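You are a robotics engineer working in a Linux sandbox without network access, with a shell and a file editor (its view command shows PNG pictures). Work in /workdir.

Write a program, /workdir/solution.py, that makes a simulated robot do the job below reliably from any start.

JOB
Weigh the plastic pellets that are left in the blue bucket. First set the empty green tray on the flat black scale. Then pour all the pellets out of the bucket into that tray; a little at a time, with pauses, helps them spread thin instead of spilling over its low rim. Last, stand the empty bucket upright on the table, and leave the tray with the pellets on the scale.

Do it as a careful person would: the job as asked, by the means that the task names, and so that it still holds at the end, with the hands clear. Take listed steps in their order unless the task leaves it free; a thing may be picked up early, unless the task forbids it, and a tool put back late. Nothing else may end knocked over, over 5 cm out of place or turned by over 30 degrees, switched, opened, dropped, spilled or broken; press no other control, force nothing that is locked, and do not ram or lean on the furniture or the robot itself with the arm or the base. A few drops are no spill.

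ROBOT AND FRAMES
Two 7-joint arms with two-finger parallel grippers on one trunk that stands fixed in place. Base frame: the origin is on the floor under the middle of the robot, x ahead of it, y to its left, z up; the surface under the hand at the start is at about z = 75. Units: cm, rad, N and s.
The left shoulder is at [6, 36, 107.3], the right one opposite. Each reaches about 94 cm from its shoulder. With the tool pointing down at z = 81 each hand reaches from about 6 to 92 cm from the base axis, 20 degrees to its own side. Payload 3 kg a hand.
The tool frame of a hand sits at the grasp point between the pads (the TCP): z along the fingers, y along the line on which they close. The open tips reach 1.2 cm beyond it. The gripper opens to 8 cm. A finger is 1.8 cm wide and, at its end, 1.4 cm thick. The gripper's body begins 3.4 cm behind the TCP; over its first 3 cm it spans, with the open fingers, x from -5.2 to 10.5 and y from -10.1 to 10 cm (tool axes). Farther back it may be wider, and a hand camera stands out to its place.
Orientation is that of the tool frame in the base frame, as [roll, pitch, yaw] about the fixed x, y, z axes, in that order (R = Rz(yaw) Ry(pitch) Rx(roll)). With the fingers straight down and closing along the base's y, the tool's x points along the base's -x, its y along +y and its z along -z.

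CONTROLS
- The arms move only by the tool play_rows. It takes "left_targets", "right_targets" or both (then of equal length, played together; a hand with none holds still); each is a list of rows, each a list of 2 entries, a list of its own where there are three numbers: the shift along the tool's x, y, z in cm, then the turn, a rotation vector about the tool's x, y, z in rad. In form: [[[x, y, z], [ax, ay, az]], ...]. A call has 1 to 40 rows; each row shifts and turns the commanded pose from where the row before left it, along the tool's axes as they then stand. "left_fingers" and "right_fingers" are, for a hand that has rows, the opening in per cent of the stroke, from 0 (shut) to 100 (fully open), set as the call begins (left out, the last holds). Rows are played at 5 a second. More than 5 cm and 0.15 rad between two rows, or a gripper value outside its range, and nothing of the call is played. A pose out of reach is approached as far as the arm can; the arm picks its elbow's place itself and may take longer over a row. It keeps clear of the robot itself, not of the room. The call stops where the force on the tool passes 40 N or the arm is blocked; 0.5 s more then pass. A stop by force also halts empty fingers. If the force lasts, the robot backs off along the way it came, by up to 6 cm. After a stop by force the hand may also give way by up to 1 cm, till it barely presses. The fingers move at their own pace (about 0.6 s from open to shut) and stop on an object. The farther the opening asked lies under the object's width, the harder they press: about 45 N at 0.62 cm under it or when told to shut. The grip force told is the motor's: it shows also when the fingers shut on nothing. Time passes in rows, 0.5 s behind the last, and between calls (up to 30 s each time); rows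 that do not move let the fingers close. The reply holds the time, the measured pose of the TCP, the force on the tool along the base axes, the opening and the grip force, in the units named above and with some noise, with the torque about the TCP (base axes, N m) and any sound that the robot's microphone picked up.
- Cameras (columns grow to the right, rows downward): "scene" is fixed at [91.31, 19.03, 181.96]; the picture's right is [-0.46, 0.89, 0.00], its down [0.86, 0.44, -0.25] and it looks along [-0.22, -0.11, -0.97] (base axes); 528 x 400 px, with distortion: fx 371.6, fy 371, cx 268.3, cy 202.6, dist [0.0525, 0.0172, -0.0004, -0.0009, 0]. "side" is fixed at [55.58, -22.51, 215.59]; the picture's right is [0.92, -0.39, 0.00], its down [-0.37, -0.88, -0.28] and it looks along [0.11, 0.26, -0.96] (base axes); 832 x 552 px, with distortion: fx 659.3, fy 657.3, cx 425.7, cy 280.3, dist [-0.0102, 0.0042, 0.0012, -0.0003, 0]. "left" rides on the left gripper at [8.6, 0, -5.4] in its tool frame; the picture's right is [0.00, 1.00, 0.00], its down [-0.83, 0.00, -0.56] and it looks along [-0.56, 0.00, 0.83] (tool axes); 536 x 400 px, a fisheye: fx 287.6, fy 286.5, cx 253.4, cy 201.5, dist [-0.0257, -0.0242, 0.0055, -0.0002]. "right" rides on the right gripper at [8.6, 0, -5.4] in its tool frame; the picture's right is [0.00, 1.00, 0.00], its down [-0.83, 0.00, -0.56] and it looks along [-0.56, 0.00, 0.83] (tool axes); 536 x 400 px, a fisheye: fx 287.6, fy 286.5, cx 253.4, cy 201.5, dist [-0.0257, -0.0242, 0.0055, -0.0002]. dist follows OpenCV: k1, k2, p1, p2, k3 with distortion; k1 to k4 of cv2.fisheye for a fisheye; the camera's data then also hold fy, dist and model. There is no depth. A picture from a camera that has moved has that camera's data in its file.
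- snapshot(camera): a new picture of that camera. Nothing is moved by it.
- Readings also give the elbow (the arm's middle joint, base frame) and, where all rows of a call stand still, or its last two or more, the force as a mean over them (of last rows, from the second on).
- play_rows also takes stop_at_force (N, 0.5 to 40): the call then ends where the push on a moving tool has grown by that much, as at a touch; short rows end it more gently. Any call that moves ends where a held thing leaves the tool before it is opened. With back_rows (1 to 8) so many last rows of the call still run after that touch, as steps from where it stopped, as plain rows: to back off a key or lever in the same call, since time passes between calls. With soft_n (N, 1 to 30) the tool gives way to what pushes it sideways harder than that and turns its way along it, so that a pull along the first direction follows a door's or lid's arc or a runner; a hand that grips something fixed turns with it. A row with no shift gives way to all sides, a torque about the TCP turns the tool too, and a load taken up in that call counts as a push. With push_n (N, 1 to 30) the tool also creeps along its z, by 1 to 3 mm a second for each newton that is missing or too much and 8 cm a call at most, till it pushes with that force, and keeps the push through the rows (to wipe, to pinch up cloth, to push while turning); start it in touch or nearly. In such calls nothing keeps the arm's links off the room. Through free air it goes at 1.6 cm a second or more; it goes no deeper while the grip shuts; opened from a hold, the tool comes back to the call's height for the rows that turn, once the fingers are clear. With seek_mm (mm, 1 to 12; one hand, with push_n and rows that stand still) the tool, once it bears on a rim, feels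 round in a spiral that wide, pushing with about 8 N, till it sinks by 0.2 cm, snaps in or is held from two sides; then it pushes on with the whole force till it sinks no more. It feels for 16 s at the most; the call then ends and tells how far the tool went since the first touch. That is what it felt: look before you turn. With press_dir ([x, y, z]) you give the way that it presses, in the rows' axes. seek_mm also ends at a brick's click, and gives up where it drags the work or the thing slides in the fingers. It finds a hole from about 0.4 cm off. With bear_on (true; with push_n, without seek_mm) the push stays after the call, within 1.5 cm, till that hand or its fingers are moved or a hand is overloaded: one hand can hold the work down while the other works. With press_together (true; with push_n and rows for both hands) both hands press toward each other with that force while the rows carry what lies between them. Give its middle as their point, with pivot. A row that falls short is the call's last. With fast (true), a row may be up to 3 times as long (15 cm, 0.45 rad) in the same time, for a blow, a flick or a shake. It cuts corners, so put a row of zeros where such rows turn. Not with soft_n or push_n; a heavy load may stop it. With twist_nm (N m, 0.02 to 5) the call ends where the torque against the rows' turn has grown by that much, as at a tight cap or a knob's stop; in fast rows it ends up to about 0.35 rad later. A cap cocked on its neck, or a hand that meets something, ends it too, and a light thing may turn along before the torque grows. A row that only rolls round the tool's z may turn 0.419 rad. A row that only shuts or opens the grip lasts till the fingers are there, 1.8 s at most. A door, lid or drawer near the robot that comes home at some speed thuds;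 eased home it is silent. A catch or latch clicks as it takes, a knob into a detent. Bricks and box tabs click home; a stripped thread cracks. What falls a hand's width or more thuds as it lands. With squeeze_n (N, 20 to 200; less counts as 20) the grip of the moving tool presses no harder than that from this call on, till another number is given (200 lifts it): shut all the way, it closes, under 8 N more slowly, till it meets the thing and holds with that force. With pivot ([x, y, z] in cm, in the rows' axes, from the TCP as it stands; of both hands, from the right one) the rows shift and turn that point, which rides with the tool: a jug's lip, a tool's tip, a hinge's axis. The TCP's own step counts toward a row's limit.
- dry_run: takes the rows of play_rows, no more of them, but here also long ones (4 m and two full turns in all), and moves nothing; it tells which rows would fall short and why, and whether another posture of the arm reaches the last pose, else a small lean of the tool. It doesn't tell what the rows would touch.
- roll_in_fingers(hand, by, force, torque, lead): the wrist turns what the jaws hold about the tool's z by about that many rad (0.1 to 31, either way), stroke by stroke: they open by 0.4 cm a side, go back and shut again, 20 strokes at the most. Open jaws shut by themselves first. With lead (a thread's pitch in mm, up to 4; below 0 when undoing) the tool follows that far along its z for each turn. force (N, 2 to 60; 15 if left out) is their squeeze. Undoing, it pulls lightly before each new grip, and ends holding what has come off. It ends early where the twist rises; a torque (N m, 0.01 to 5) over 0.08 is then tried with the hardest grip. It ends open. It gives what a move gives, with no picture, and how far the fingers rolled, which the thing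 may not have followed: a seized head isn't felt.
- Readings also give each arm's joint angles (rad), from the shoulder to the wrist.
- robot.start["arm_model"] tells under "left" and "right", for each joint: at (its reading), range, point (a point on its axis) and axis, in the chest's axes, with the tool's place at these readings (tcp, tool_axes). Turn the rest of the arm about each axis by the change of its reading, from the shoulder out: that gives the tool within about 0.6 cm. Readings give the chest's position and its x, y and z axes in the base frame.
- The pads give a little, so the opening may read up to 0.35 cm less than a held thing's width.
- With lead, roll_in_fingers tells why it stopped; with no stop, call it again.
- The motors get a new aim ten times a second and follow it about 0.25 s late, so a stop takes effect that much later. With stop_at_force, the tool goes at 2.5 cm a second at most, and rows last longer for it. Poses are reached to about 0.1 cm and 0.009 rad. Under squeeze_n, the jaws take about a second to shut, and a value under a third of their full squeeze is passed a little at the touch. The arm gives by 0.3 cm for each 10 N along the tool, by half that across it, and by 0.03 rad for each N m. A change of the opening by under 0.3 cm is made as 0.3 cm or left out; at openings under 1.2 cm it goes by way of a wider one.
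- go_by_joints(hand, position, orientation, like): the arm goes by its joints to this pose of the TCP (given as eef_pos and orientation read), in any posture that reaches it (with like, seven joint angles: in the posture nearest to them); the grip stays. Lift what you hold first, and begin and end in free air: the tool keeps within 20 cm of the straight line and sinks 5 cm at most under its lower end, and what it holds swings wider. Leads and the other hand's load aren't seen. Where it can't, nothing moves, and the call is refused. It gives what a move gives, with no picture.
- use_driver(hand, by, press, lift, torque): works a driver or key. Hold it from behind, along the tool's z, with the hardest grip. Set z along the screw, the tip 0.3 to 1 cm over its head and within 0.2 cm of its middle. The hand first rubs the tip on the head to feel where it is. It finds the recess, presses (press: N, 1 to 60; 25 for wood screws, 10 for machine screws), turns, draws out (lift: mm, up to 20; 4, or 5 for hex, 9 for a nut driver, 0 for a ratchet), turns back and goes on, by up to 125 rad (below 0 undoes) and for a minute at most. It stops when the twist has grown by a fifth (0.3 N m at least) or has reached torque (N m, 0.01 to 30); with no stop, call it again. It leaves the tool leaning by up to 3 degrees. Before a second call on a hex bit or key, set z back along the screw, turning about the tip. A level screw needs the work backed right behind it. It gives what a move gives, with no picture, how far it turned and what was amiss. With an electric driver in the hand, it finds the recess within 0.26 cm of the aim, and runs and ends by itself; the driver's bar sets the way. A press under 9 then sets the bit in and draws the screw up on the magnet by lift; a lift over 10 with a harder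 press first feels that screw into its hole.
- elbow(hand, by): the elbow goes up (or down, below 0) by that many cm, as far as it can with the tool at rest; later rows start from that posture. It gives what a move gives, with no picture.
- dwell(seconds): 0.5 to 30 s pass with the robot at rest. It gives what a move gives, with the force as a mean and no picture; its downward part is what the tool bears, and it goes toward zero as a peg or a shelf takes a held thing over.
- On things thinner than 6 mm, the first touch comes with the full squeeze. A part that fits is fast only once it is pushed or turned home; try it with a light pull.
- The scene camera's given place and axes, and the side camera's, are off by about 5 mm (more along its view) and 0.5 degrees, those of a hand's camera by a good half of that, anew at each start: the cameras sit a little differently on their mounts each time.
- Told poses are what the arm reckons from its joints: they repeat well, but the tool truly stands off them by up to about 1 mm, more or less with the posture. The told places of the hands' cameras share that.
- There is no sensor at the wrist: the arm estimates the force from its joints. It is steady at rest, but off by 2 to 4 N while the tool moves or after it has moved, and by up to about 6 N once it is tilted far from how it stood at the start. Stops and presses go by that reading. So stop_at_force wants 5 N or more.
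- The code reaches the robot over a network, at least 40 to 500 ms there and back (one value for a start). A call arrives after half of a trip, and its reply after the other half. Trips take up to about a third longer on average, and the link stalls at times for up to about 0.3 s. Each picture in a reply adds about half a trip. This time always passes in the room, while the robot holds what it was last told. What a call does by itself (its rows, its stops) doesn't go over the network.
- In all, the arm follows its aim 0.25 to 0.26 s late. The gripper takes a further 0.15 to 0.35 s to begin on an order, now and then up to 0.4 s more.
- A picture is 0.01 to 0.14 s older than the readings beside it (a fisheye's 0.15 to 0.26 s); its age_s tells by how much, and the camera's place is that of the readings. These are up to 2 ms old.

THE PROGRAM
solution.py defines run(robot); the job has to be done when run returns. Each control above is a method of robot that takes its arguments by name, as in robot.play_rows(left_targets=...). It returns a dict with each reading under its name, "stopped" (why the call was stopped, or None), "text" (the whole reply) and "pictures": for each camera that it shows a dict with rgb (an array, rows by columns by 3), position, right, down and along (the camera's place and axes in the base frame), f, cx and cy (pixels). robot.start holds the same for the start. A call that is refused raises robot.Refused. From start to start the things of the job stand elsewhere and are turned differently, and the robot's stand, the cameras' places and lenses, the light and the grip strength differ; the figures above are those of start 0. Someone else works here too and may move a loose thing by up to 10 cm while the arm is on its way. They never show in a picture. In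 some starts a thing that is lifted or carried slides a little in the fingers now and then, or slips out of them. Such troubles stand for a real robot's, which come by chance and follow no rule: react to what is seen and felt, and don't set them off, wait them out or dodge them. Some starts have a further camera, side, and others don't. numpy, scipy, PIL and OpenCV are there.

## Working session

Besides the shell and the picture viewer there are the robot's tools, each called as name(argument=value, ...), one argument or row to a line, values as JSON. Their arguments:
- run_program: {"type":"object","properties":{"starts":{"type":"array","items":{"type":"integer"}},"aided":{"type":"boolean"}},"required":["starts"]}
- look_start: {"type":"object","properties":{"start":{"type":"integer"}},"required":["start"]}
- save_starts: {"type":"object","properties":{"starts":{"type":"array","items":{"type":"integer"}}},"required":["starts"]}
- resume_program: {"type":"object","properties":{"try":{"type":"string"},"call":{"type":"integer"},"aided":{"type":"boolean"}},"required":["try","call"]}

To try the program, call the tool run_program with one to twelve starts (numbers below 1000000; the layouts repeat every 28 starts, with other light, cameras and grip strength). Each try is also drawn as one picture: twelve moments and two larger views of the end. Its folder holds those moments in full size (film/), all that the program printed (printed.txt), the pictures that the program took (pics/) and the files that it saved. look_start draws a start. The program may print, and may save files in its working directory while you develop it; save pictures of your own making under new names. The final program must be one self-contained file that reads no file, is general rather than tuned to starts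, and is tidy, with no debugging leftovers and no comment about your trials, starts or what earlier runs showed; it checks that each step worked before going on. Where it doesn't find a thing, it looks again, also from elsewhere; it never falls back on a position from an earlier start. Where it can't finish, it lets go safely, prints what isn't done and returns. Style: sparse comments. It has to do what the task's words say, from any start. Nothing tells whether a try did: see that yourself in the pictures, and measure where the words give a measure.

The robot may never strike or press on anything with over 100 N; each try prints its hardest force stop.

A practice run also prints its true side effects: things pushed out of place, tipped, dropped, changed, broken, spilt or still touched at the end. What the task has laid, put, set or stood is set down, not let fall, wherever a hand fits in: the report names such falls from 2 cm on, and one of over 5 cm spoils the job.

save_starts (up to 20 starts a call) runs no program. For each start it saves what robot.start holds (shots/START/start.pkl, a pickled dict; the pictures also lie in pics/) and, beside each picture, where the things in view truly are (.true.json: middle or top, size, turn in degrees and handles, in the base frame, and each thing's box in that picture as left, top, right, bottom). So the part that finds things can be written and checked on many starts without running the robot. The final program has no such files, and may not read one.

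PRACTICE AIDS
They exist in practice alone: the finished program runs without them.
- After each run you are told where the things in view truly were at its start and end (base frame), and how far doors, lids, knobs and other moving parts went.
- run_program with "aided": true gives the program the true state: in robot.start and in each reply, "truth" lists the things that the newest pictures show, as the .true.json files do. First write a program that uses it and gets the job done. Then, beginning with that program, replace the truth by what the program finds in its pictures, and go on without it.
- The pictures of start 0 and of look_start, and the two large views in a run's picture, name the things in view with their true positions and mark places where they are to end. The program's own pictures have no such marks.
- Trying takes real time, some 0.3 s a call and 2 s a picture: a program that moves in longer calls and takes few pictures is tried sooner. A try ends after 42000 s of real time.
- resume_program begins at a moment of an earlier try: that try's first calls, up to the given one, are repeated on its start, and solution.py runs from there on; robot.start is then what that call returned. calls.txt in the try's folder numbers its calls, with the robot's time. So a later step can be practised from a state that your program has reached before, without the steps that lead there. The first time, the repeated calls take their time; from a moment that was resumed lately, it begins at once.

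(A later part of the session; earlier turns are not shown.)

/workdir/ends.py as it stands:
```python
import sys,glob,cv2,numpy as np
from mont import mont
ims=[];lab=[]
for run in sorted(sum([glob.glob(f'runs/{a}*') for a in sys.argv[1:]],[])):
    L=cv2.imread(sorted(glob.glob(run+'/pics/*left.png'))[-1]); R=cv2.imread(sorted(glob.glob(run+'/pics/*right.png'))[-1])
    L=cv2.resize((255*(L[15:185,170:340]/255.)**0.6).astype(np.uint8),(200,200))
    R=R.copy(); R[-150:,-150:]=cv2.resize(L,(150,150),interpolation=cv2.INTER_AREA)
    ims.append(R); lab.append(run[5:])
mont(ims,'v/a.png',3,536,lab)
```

View /workdir/v/a.png

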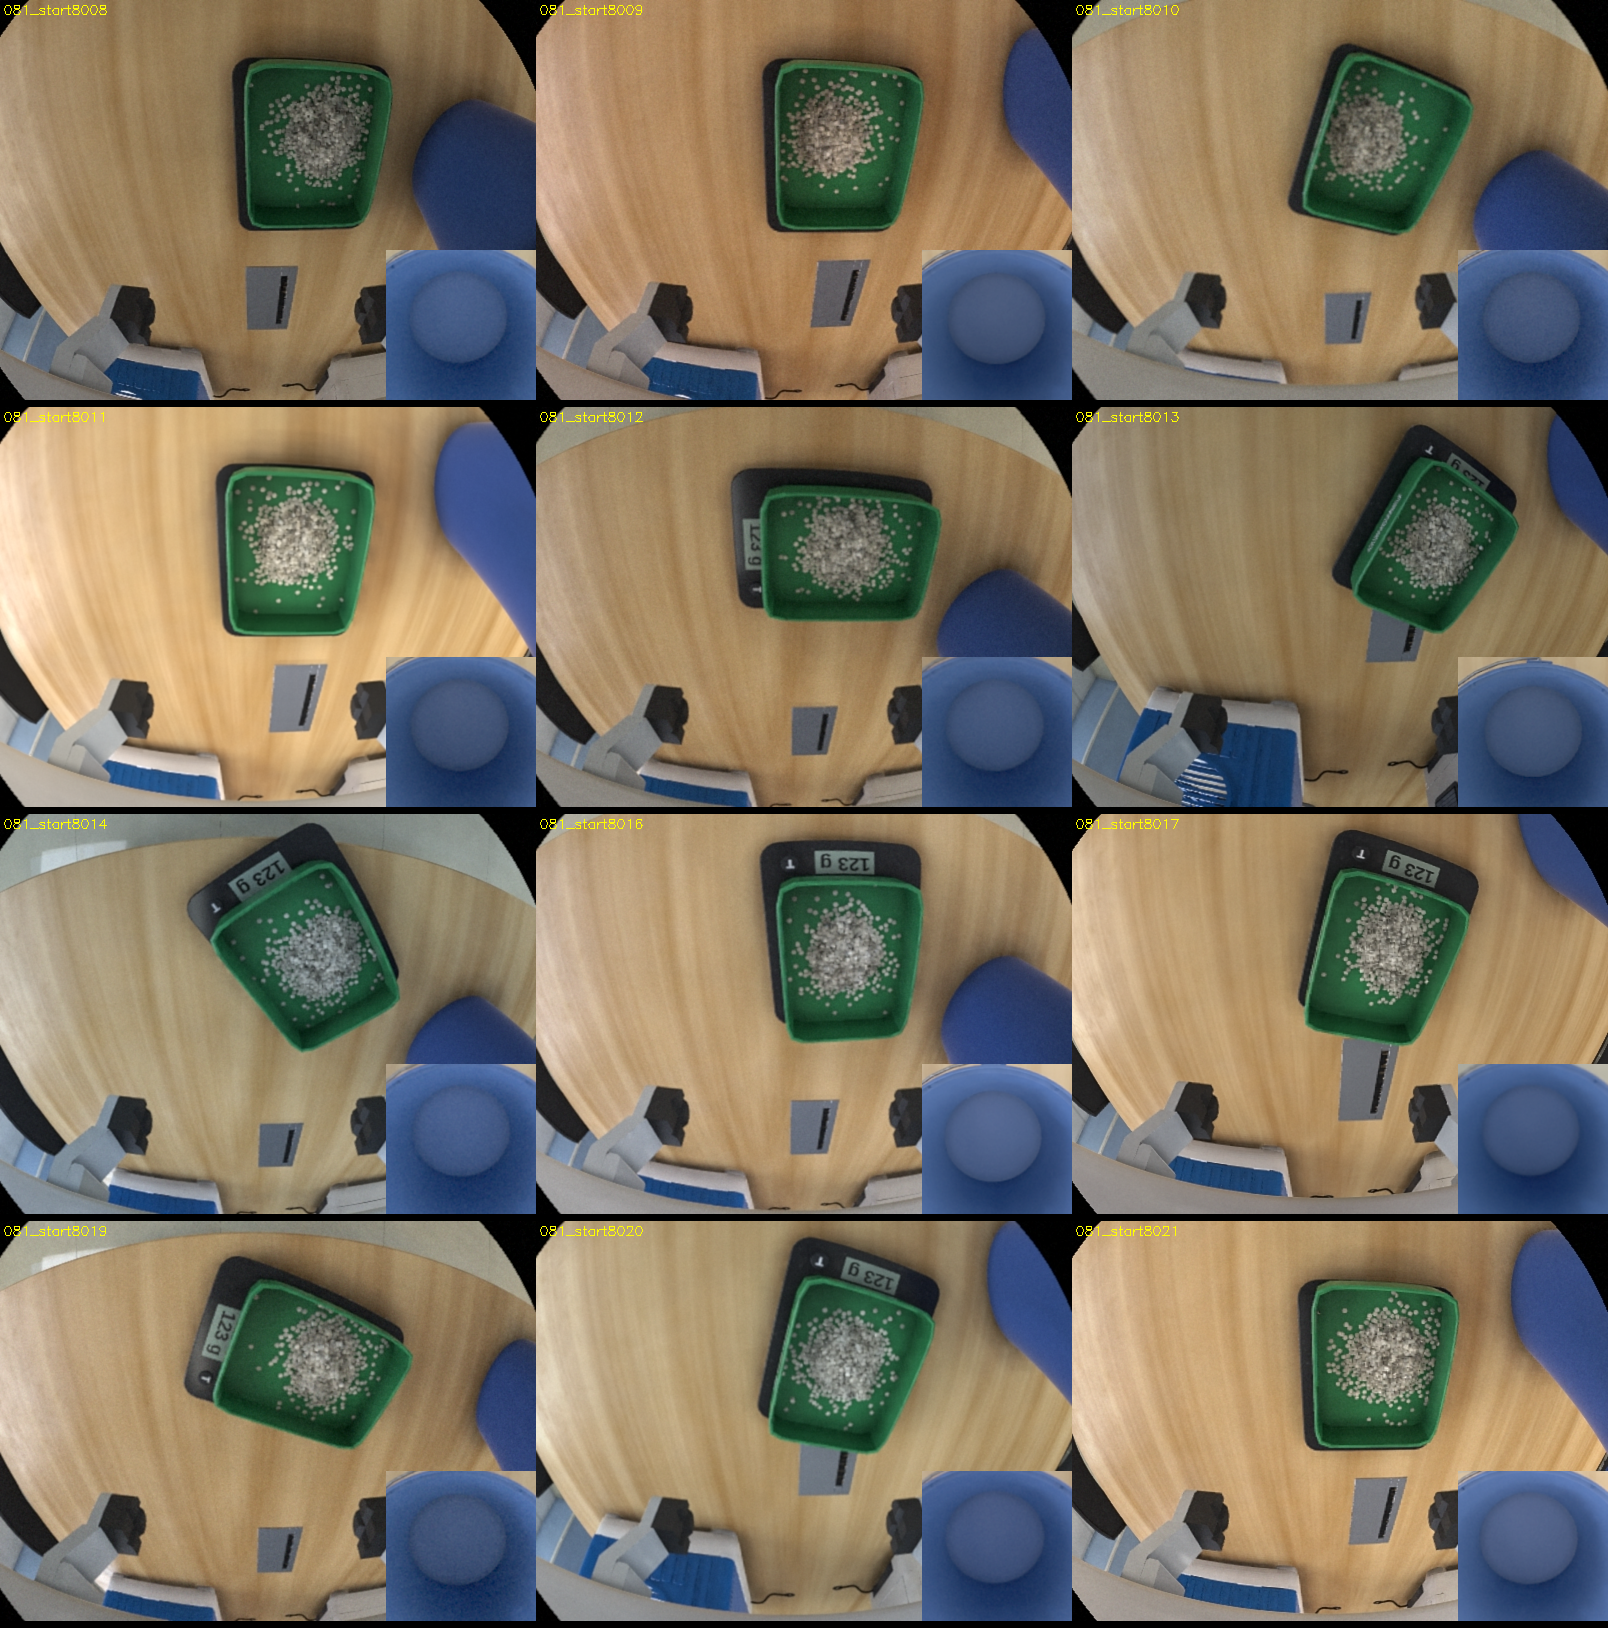

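run_program(
  starts=[8015,8018,8022,8023,8024,8025,8026,8028,8029,8030,8031,8034],
)

```text
start 8015: the program ran to its end; ended at 286 s after 241 calls; force stops 0; side effects: none; picture: runs/082_start8015/film.png
truly, at the start (base frame, cm): finished parts tray middle [68.0, -23.0, 77.0], turned 0.0 degrees; pellet scale middle [78.6, 13.4, 75.9], turned 92.0 degrees; bucket middle [53.9, 44.4, 88.2], turned 160.0 degrees; aisle row first table top top [139.0, 7.0, 75.0], turned 0.0 degrees; bucket handle middle [58.4, 56.9, 98.8], turned to 93.0 degrees (shut 93.0, open -93.0)
truly, at the end (base frame, cm): finished parts tray middle [77.0, 13.6, 78.8], turned 1.0 degrees; pellet scale middle [78.6, 13.4, 75.9], turned 92.0 degrees; bucket middle [57.3, 43.6, 88.2], turned -2.0 degrees; aisle row first table top top [139.0, 7.0, 75.0], turned 0.0 degrees; bucket handle middle [56.9, 30.3, 98.8], turned to 93.0 degrees (shut 93.0, open -93.0); pellet scale tare button middle [87.0, 19.2, 76.9], slid to -0.0 (shut 0.0, open 0.2)
truly, parts that move: bucket handle turns from 93 (shut) to -93 (open) degrees: 93 at the start, 86.2 to 93 on the way, 93 at the end; pellet scale tare button slides from 0 (shut) to 2 (open) mm: -0 at the start, -0 to -0 on the way, -0 at the end
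Done.

start 8018: the program ran to its end; ended at 271 s after 223 calls; force stops 0; side effects: none; picture: runs/082_start8018/film.png
truly, at the start (base frame, cm): finished parts tray middle [68.0, -23.0, 77.0], turned 0.0 degrees; pellet scale middle [55.5, 1.9, 75.9], turned 16.0 degrees; bucket middle [70.0, 35.0, 88.2], turned 0.0 degrees; aisle row first table top top [139.0, 7.0, 75.0], turned 0.0 degrees; bucket handle middle [70.0, 21.7, 98.8], turned to 93.0 degrees (shut 93.0, open -93.0)
truly, at the end (base frame, cm): finished parts tray middle [54.8, 3.7, 78.8], turned 106.0 degrees; pellet scale middle [55.5, 1.9, 75.9], turned 16.0 degrees; bucket middle [70.3, 34.7, 88.2], turned 1.0 degrees; aisle row first table top top [139.0, 7.0, 75.0], turned 0.0 degrees; pellet scale tare button middle [63.1, -4.9, 76.9], slid to -0.0 (shut 0.0, open 0.2); bucket handle middle [70.5, 21.4, 98.8], turned to 93.0 degrees (shut 93.0, open -93.0)
truly, parts that move: bucket handle turns from 93 (shut) to -93 (open) degrees: 93 at the start, 86.1 to 93 on the way, 93 at the end; pellet scale tare button slides from 0 (shut) to 2 (open) mm: -0 at the start, -0 to -0 on the way, -0 at the end
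Starting over: the tray is no longer where it was
Done.

start 8022: the program ran to its end; ended at 230 s after 206 calls; force stops 0; side effects: none; picture: runs/082_start8022/film.png
truly, at the start (base frame, cm): finished parts tray middle [68.0, -23.0, 77.0], turned 0.0 degrees; pellet scale middle [82.0, 6.6, 75.9], turned 5.0 degrees; bucket middle [70.0, 35.0, 88.2], turned 0.0 degrees; aisle row first table top top [139.0, 7.0, 75.0], turned 0.0 degrees; bucket handle middle [70.0, 21.7, 98.8], turned to 93.0 degrees (shut 93.0, open -93.0)
truly, at the end (base frame, cm): finished parts tray middle [82.3, 8.3, 78.8], turned 95.0 degrees; pellet scale middle [82.0, 6.6, 75.9], turned 5.0 degrees; bucket middle [69.7, 35.0, 88.2], turned 0.0 degrees; aisle row first table top top [139.0, 7.0, 75.0], turned 0.0 degrees; bucket handle middle [69.7, 21.7, 98.8], turned to 93.0 degrees (shut 93.0, open -93.0); pellet scale tare button middle [88.2, -1.5, 76.9], slid to -0.0 (shut 0.0, open 0.2)
truly, parts that move: bucket handle turns from 93 (shut) to -93 (open) degrees: 93 at the start, 85.4 to 93 on the way, 93 at the end; pellet scale tare button slides from 0 (shut) to 2 (open) mm: -0 at the start, -0 to -0 on the way, -0 at the end
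Done.

start 8023: the program ran to its end; ended at 310 s after 284 calls; force stops 0; side effects: none; picture: runs/082_start8023/film.png
truly, at the start (base frame, cm): finished parts tray middle [68.0, -28.0, 77.0], turned 0.0 degrees; pellet scale middle [50.3, -0.9, 75.9], turned 2.0 degrees; bucket middle [70.0, 30.0, 88.2], turned 0.0 degrees; aisle row first table top top [139.0, 2.0, 75.0], turned 0.0 degrees; bucket handle middle [70.0, 16.7, 98.8], turned to 93.0 degrees (shut 93.0, open -93.0); pellet scale tare button middle [56.2, -9.3, 76.9], slid to -0.0 (shut 0.0, open 0.2)
truly, at the end (base frame, cm): finished parts tray middle [50.2, 1.3, 78.8], turned 93.0 degrees; pellet scale middle [50.3, -0.9, 75.9], turned 2.0 degrees; bucket middle [69.4, 29.8, 88.2], turned 0.0 degrees; aisle row first table top top [139.0, 2.0, 75.0], turned 0.0 degrees; pellet scale tare button middle [56.2, -9.3, 76.9], slid to -0.0 (shut 0.0, open 0.2); bucket handle middle [69.4, 16.5, 98.8], turned to 93.0 degrees (shut 93.0, open -93.0)
truly, parts that move: bucket handle turns from 93 (shut) to -93 (open) degrees: 93 at the start, 86.1 to 93 on the way, 93 at the end; pellet scale tare button slides from 0 (shut) to 2 (open) mm: -0 at the start, -0 to -0 on the way, -0 at the end
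Starting over: the tray is no longer where it was
Starting over: the tray slipped out of the fingers
Starting over: the tray slipped out of the fingers
Done.

start 8024: the program ran to its end; ended at 347 s after 228 calls; force stops 0; side effects: none; picture: runs/082_start8024/film.png
truly, at the start (base frame, cm): finished parts tray middle [68.0, -33.0, 77.0], turned 0.0 degrees; pellet scale middle [66.1, -2.9, 75.9], turned 3.0 degrees; bucket middle [70.0, 25.0, 88.2], turned 0.0 degrees; aisle row first table top top [139.0, -3.0, 75.0], turned 0.0 degrees; bucket handle middle [70.0, 11.7, 98.8], turned to 93.0 degrees (shut 93.0, open -93.0); pellet scale tare button middle [72.1, -11.2, 76.9], slid to -0.0 (shut 0.0, open 0.2)
truly, at the end (base frame, cm): finished parts tray middle [66.0, -1.5, 78.8], turned 93.0 degrees; pellet scale middle [66.1, -2.9, 75.9], turned 3.0 degrees; bucket middle [69.0, 24.1, 88.2], turned 0.0 degrees; aisle row first table top top [139.0, -3.0, 75.0], turned 0.0 degrees; bucket handle middle [68.9, 10.9, 98.8], turned to 93.0 degrees (shut 93.0, open -93.0); pellet scale tare button middle [72.1, -11.2, 76.9], slid to -0.0 (shut 0.0, open 0.2)
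truly, parts that move: bucket handle turns from 93 (shut) to -93 (open) degrees: 93 at the start, 86.8 to 93 on the way, 93 at the end; pellet scale tare button slides from 0 (shut) to 2 (open) mm: -0 at the start, -0 to -0 on the way, -0 at the end
Starting over: the tray is no longer where it was
Done.

start 8025: the program ran to its end; ended at 285 s after 240 calls; force stops 0; side effects: none; picture: runs/082_start8025/film.png
truly, at the start (base frame, cm): finished parts tray middle [68.0, -23.0, 77.0], turned 0.0 degrees; pellet scale middle [68.2, 8.2, 75.9], turned 0.0 degrees; bucket middle [56.6, 37.1, 88.2], turned -170.0 degrees; aisle row first table top top [139.0, 7.0, 75.0], turned 0.0 degrees; bucket handle middle [54.2, 50.2, 98.8], turned to 93.0 degrees (shut 93.0, open -93.0)
truly, at the end (base frame, cm): finished parts tray middle [68.7, 9.4, 78.8], turned 90.0 degrees; pellet scale middle [68.2, 8.2, 75.9], turned 0.0 degrees; bucket middle [55.8, 37.0, 88.2], turned 0.0 degrees; aisle row first table top top [139.0, 7.0, 75.0], turned 0.0 degrees; bucket handle middle [55.8, 23.7, 98.8], turned to 93.0 degrees (shut 93.0, open -93.0); pellet scale tare button middle [73.7, -0.4, 76.9], slid to -0.0 (shut 0.0, open 0.2)
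truly, parts that move: bucket handle turns from 93 (shut) to -93 (open) degrees: 93 at the start, 86.1 to 93 on the way, 93 at the end; pellet scale tare button slides from 0 (shut) to 2 (open) mm: -0 at the start, -0 to -0 on the way, -0 at the end
Done.

start 8026: the program ran to its end; ended at 230 s after 205 calls; force stops 0; side effects: none; picture: runs/082_start8026/film.png
truly, at the start (base frame, cm): finished parts tray middle [63.0, -28.0, 77.0], turned 0.0 degrees; pellet scale middle [55.0, 2.9, 75.9], turned 77.0 degrees; bucket middle [65.0, 30.0, 88.2], turned 0.0 degrees; aisle row first table top top [134.0, 2.0, 75.0], turned 0.0 degrees; bucket handle middle [65.0, 16.7, 98.8], turned to 93.0 degrees (shut 93.0, open -93.0); pellet scale tare button middle [64.6, 6.3, 76.9], slid to -0.0 (shut 0.0, open 0.2)
truly, at the end (base frame, cm): finished parts tray middle [53.4, 3.5, 78.8], turned -13.0 degrees; pellet scale middle [55.0, 2.9, 75.9], turned 77.0 degrees; bucket middle [64.3, 29.6, 88.2], turned 0.0 degrees; aisle row first table top top [134.0, 2.0, 75.0], turned 0.0 degrees; bucket handle middle [64.3, 16.3, 98.8], turned to 93.0 degrees (shut 93.0, open -93.0); pellet scale tare button middle [64.6, 6.3, 76.9], slid to -0.0 (shut 0.0, open 0.2)
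truly, parts that move: bucket handle turns from 93 (shut) to -93 (open) degrees: 93 at the start, 79.2 to 93 on the way, 93 at the end; pellet scale tare button slides from 0 (shut) to 2 (open) mm: -0 at the start, -0 to -0 on the way, -0 at the end
Done.

start 8028: the program ran to its end; ended at 310 s after 206 calls; force stops 0; side effects: none; picture: runs/082_start8028/film.png
truly, at the start (base frame, cm): finished parts tray middle [73.0, -23.0, 77.0], turned 0.0 degrees; pellet scale middle [82.5, 7.2, 75.9], turned 64.0 degrees; bucket middle [75.0, 35.0, 88.2], turned 0.0 degrees; aisle row first table top top [144.0, 7.0, 75.0], turned 0.0 degrees; bucket handle middle [75.0, 21.7, 98.8], turned to 93.0 degrees (shut 93.0, open -93.0)
truly, at the end (base frame, cm): finished parts tray middle [80.4, 8.4, 78.8], turned -25.0 degrees; pellet scale middle [82.5, 7.2, 75.9], turned 64.0 degrees; bucket middle [75.6, 35.0, 88.2], turned 0.0 degrees; aisle row first table top top [144.0, 7.0, 75.0], turned 0.0 degrees; bucket handle middle [75.6, 21.8, 98.8], turned to 93.0 degrees (shut 93.0, open -93.0); pellet scale tare button middle [92.6, 8.3, 76.9], slid to -0.0 (shut 0.0, open 0.2)
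truly, parts that move: bucket handle turns from 93 (shut) to -93 (open) degrees: 93 at the start, 86 to 93 on the way, 93 at the end; pellet scale tare button slides from 0 (shut) to 2 (open) mm: -0 at the start, -0 to -0 on the way, -0 at the end
Done.

start 8029: the program ran to its end; ended at 291 s after 241 calls; force stops 0; side effects: none; picture: runs/082_start8029/film.png
truly, at the start (base frame, cm): finished parts tray middle [68.0, -28.0, 77.0], turned 0.0 degrees; pellet scale middle [53.8, 0.3, 75.9], turned 91.0 degrees; bucket middle [57.3, 30.2, 88.2], turned -172.0 degrees; aisle row first table top top [139.0, 2.0, 75.0], turned 0.0 degrees; bucket handle middle [55.5, 43.3, 98.8], turned to 93.0 degrees (shut 93.0, open -93.0); pellet scale tare button middle [62.3, 6.0, 76.9], slid to -0.0 (shut 0.0, open 0.2)
truly, at the end (base frame, cm): finished parts tray middle [52.1, -0.1, 78.8], turned 1.0 degrees; pellet scale middle [53.8, 0.3, 75.9], turned 91.0 degrees; bucket middle [59.2, 30.3, 88.2], turned -1.0 degrees; aisle row first table top top [139.0, 2.0, 75.0], turned 0.0 degrees; bucket handle middle [58.9, 17.0, 98.8], turned to 93.0 degrees (shut 93.0, open -93.0); pellet scale tare button middle [62.3, 6.0, 76.9], slid to -0.0 (shut 0.0, open 0.2)
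truly, parts that move: bucket handle turns from 93 (shut) to -93 (open) degrees: 93 at the start, 86.3 to 93 on the way, 93 at the end; pellet scale tare button slides from 0 (shut) to 2 (open) mm: -0 at the start, -0 to -0 on the way, -0 at the end
Done.

start 8030: the program ran to its end; ended at 340 s after 268 calls; force stops 0; side effects: none; picture: runs/082_start8030/film.png
truly, at the start (base frame, cm): finished parts tray middle [53.0, -23.0, 77.0], turned 0.0 degrees; pellet scale middle [72.8, 10.3, 75.9], turned 88.0 degrees; bucket middle [39.1, 24.6, 88.2], turned -84.0 degrees; aisle row first table top top [124.0, 7.0, 75.0], turned 0.0 degrees; bucket handle middle [25.9, 23.3, 98.8], turned to 93.0 degrees (shut 93.0, open -93.0)
truly, at the end (base frame, cm): finished parts tray middle [70.9, 10.4, 78.8], turned -2.0 degrees; pellet scale middle [72.8, 10.3, 75.9], turned 88.0 degrees; bucket middle [48.7, 28.4, 88.2], turned -2.0 degrees; aisle row first table top top [124.0, 7.0, 75.0], turned 0.0 degrees; bucket handle middle [48.3, 15.1, 98.8], turned to 93.0 degrees (shut 93.0, open -93.0); pellet scale tare button middle [81.6, 15.5, 76.9], slid to -0.0 (shut 0.0, open 0.2)
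truly, parts that move: bucket handle turns from 93 (shut) to -93 (open) degrees: 93 at the start, 85.7 to 93 on the way, 93 at the end; pellet scale tare button slides from 0 (shut) to 2 (open) mm: -0 at the start, -0 to -0 on the way, -0 at the end
Starting over: the tray is no longer where it was
Done.

start 8031: the program ran to its end; ended at 289 s after 206 calls; force stops 0; side effects: none; picture: runs/082_start8031/film.png
truly, at the start (base frame, cm): finished parts tray middle [63.0, -23.0, 77.0], turned 0.0 degrees; pellet scale middle [45.9, -2.8, 75.9], turned -87.0 degrees; bucket middle [50.3, 28.0, 88.2], turned 7.0 degrees; aisle row first table top top [134.0, 7.0, 75.0], turned 0.0 degrees; bucket handle middle [52.0, 14.8, 98.8], turned to 93.0 degrees (shut 93.0, open -93.0)
truly, at the end (base frame, cm): finished parts tray middle [47.7, -3.1, 78.8], turned 3.0 degrees; pellet scale middle [45.9, -2.8, 75.9], turned -87.0 degrees; bucket middle [53.1, 27.7, 88.2], turned 1.0 degrees; aisle row first table top top [134.0, 7.0, 75.0], turned 0.0 degrees; pellet scale tare button middle [37.6, -8.7, 76.9], slid to -0.0 (shut 0.0, open 0.2); bucket handle middle [53.2, 14.5, 98.8], turned to 93.0 degrees (shut 93.0, open -93.0)
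truly, parts that move: bucket handle turns from 93 (shut) to -93 (open) degrees: 93 at the start, 86.8 to 93 on the way, 93 at the end; pellet scale tare button slides from 0 (shut) to 2 (open) mm: -0 at the start, -0 to -0 on the way, -0 at the end
Done.

start 8034: the program ran to its end; ended at 230 s after 207 calls; force stops 0; side effects: none; picture: runs/082_start8034/film.png
truly, at the start (base frame, cm): finished parts tray middle [68.0, -28.0, 77.0], turned 0.0 degrees; pellet scale middle [72.1, 1.5, 75.9], turned 78.0 degrees; bucket middle [59.6, 32.3, 88.2], turned 92.0 degrees; aisle row first table top top [139.0, 2.0, 75.0], turned 0.0 degrees; bucket handle middle [72.9, 32.6, 98.8], turned to 93.0 degrees (shut 93.0, open -93.0)
truly, at the end (base frame, cm): finished parts tray middle [70.3, 1.7, 78.8], turned -12.0 degrees; pellet scale middle [72.1, 1.5, 75.9], turned 78.0 degrees; bucket middle [58.9, 32.7, 88.2], turned 0.0 degrees; aisle row first table top top [139.0, 2.0, 75.0], turned 0.0 degrees; bucket handle middle [58.8, 19.4, 98.8], turned to 93.0 degrees (shut 93.0, open -93.0); pellet scale tare button middle [81.6, 5.1, 76.9], slid to -0.0 (shut 0.0, open 0.2)
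truly, parts that move: bucket handle turns from 93 (shut) to -93 (open) degrees: 93 at the start, 86 to 93 on the way, 93 at the end; pellet scale tare button slides from 0 (shut) to 2 (open) mm: -0 at the start, -0 to -0 on the way, -0 at the end
Done.
```

```bash
cd /workdir && n=$(ls runs | tail -1 | cut -c1-3) && python3 ends.py $n; cmp solution.py final_v9.py && echo same; grep -n -E "open\(|print\(|import " solution.py
```

```text
same
5:import itertools
7:import cv2
8:import numpy as np
9:from numpy.linalg import inv, norm
10:from scipy.optimize import least_squares
11:from scipy.spatial import ConvexHull
12:from scipy.spatial.transform import Rotation
506:    def is_open(self, hand):
512:        self.aim.update({hand: self.pose(hand) for hand in self.arms if self.is_open(hand)})
1089:            if not rig.is_open(hand):
1122:            print("Starting over:", trouble)
1125:    print("Not done: " + "; ".join(undone) if undone else "Done.")
```

View /workdir/v/a.png

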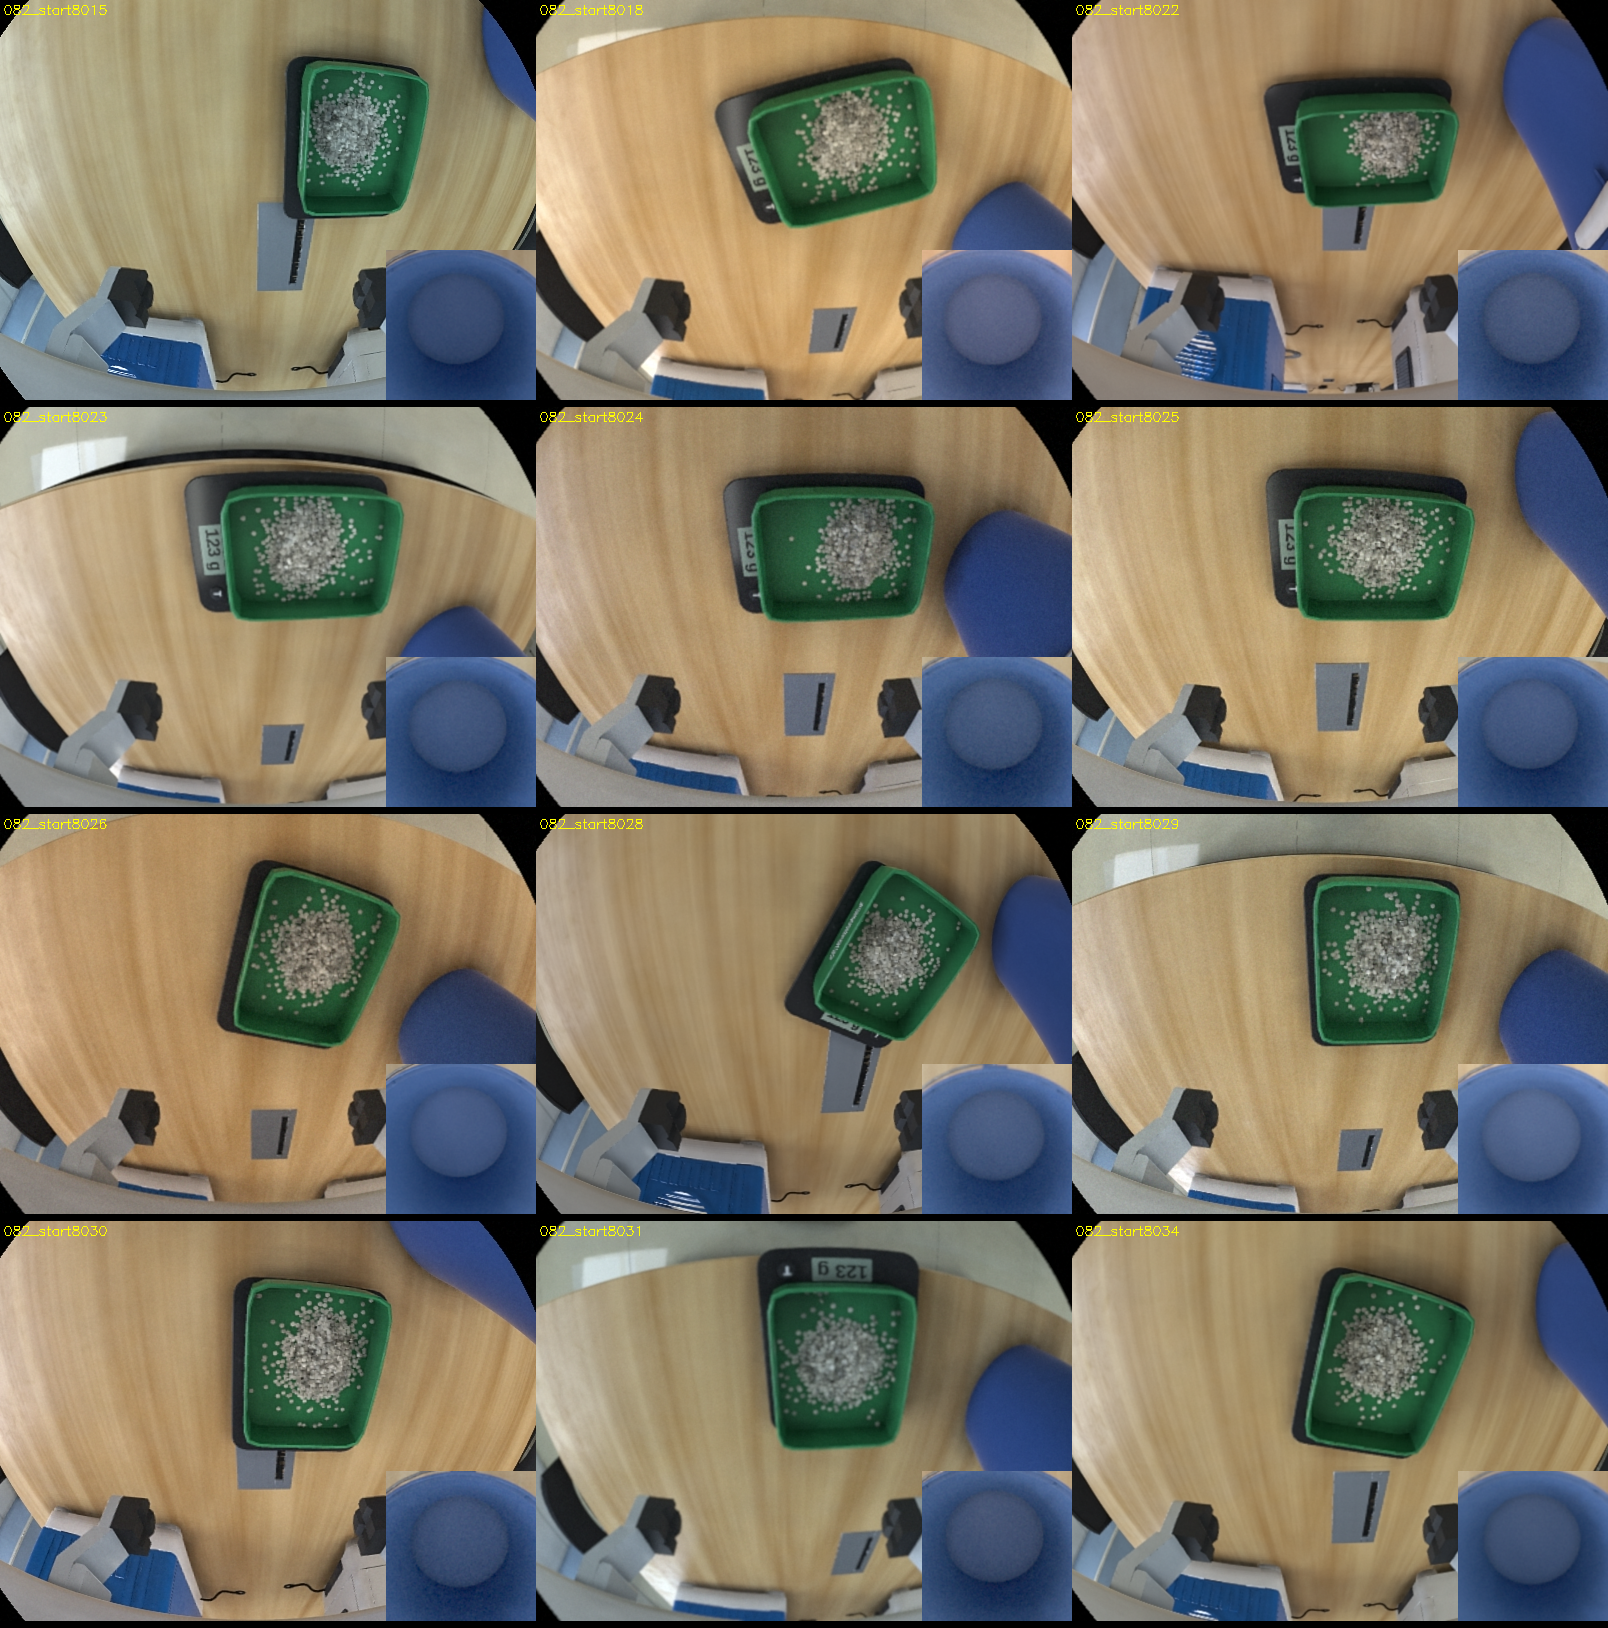

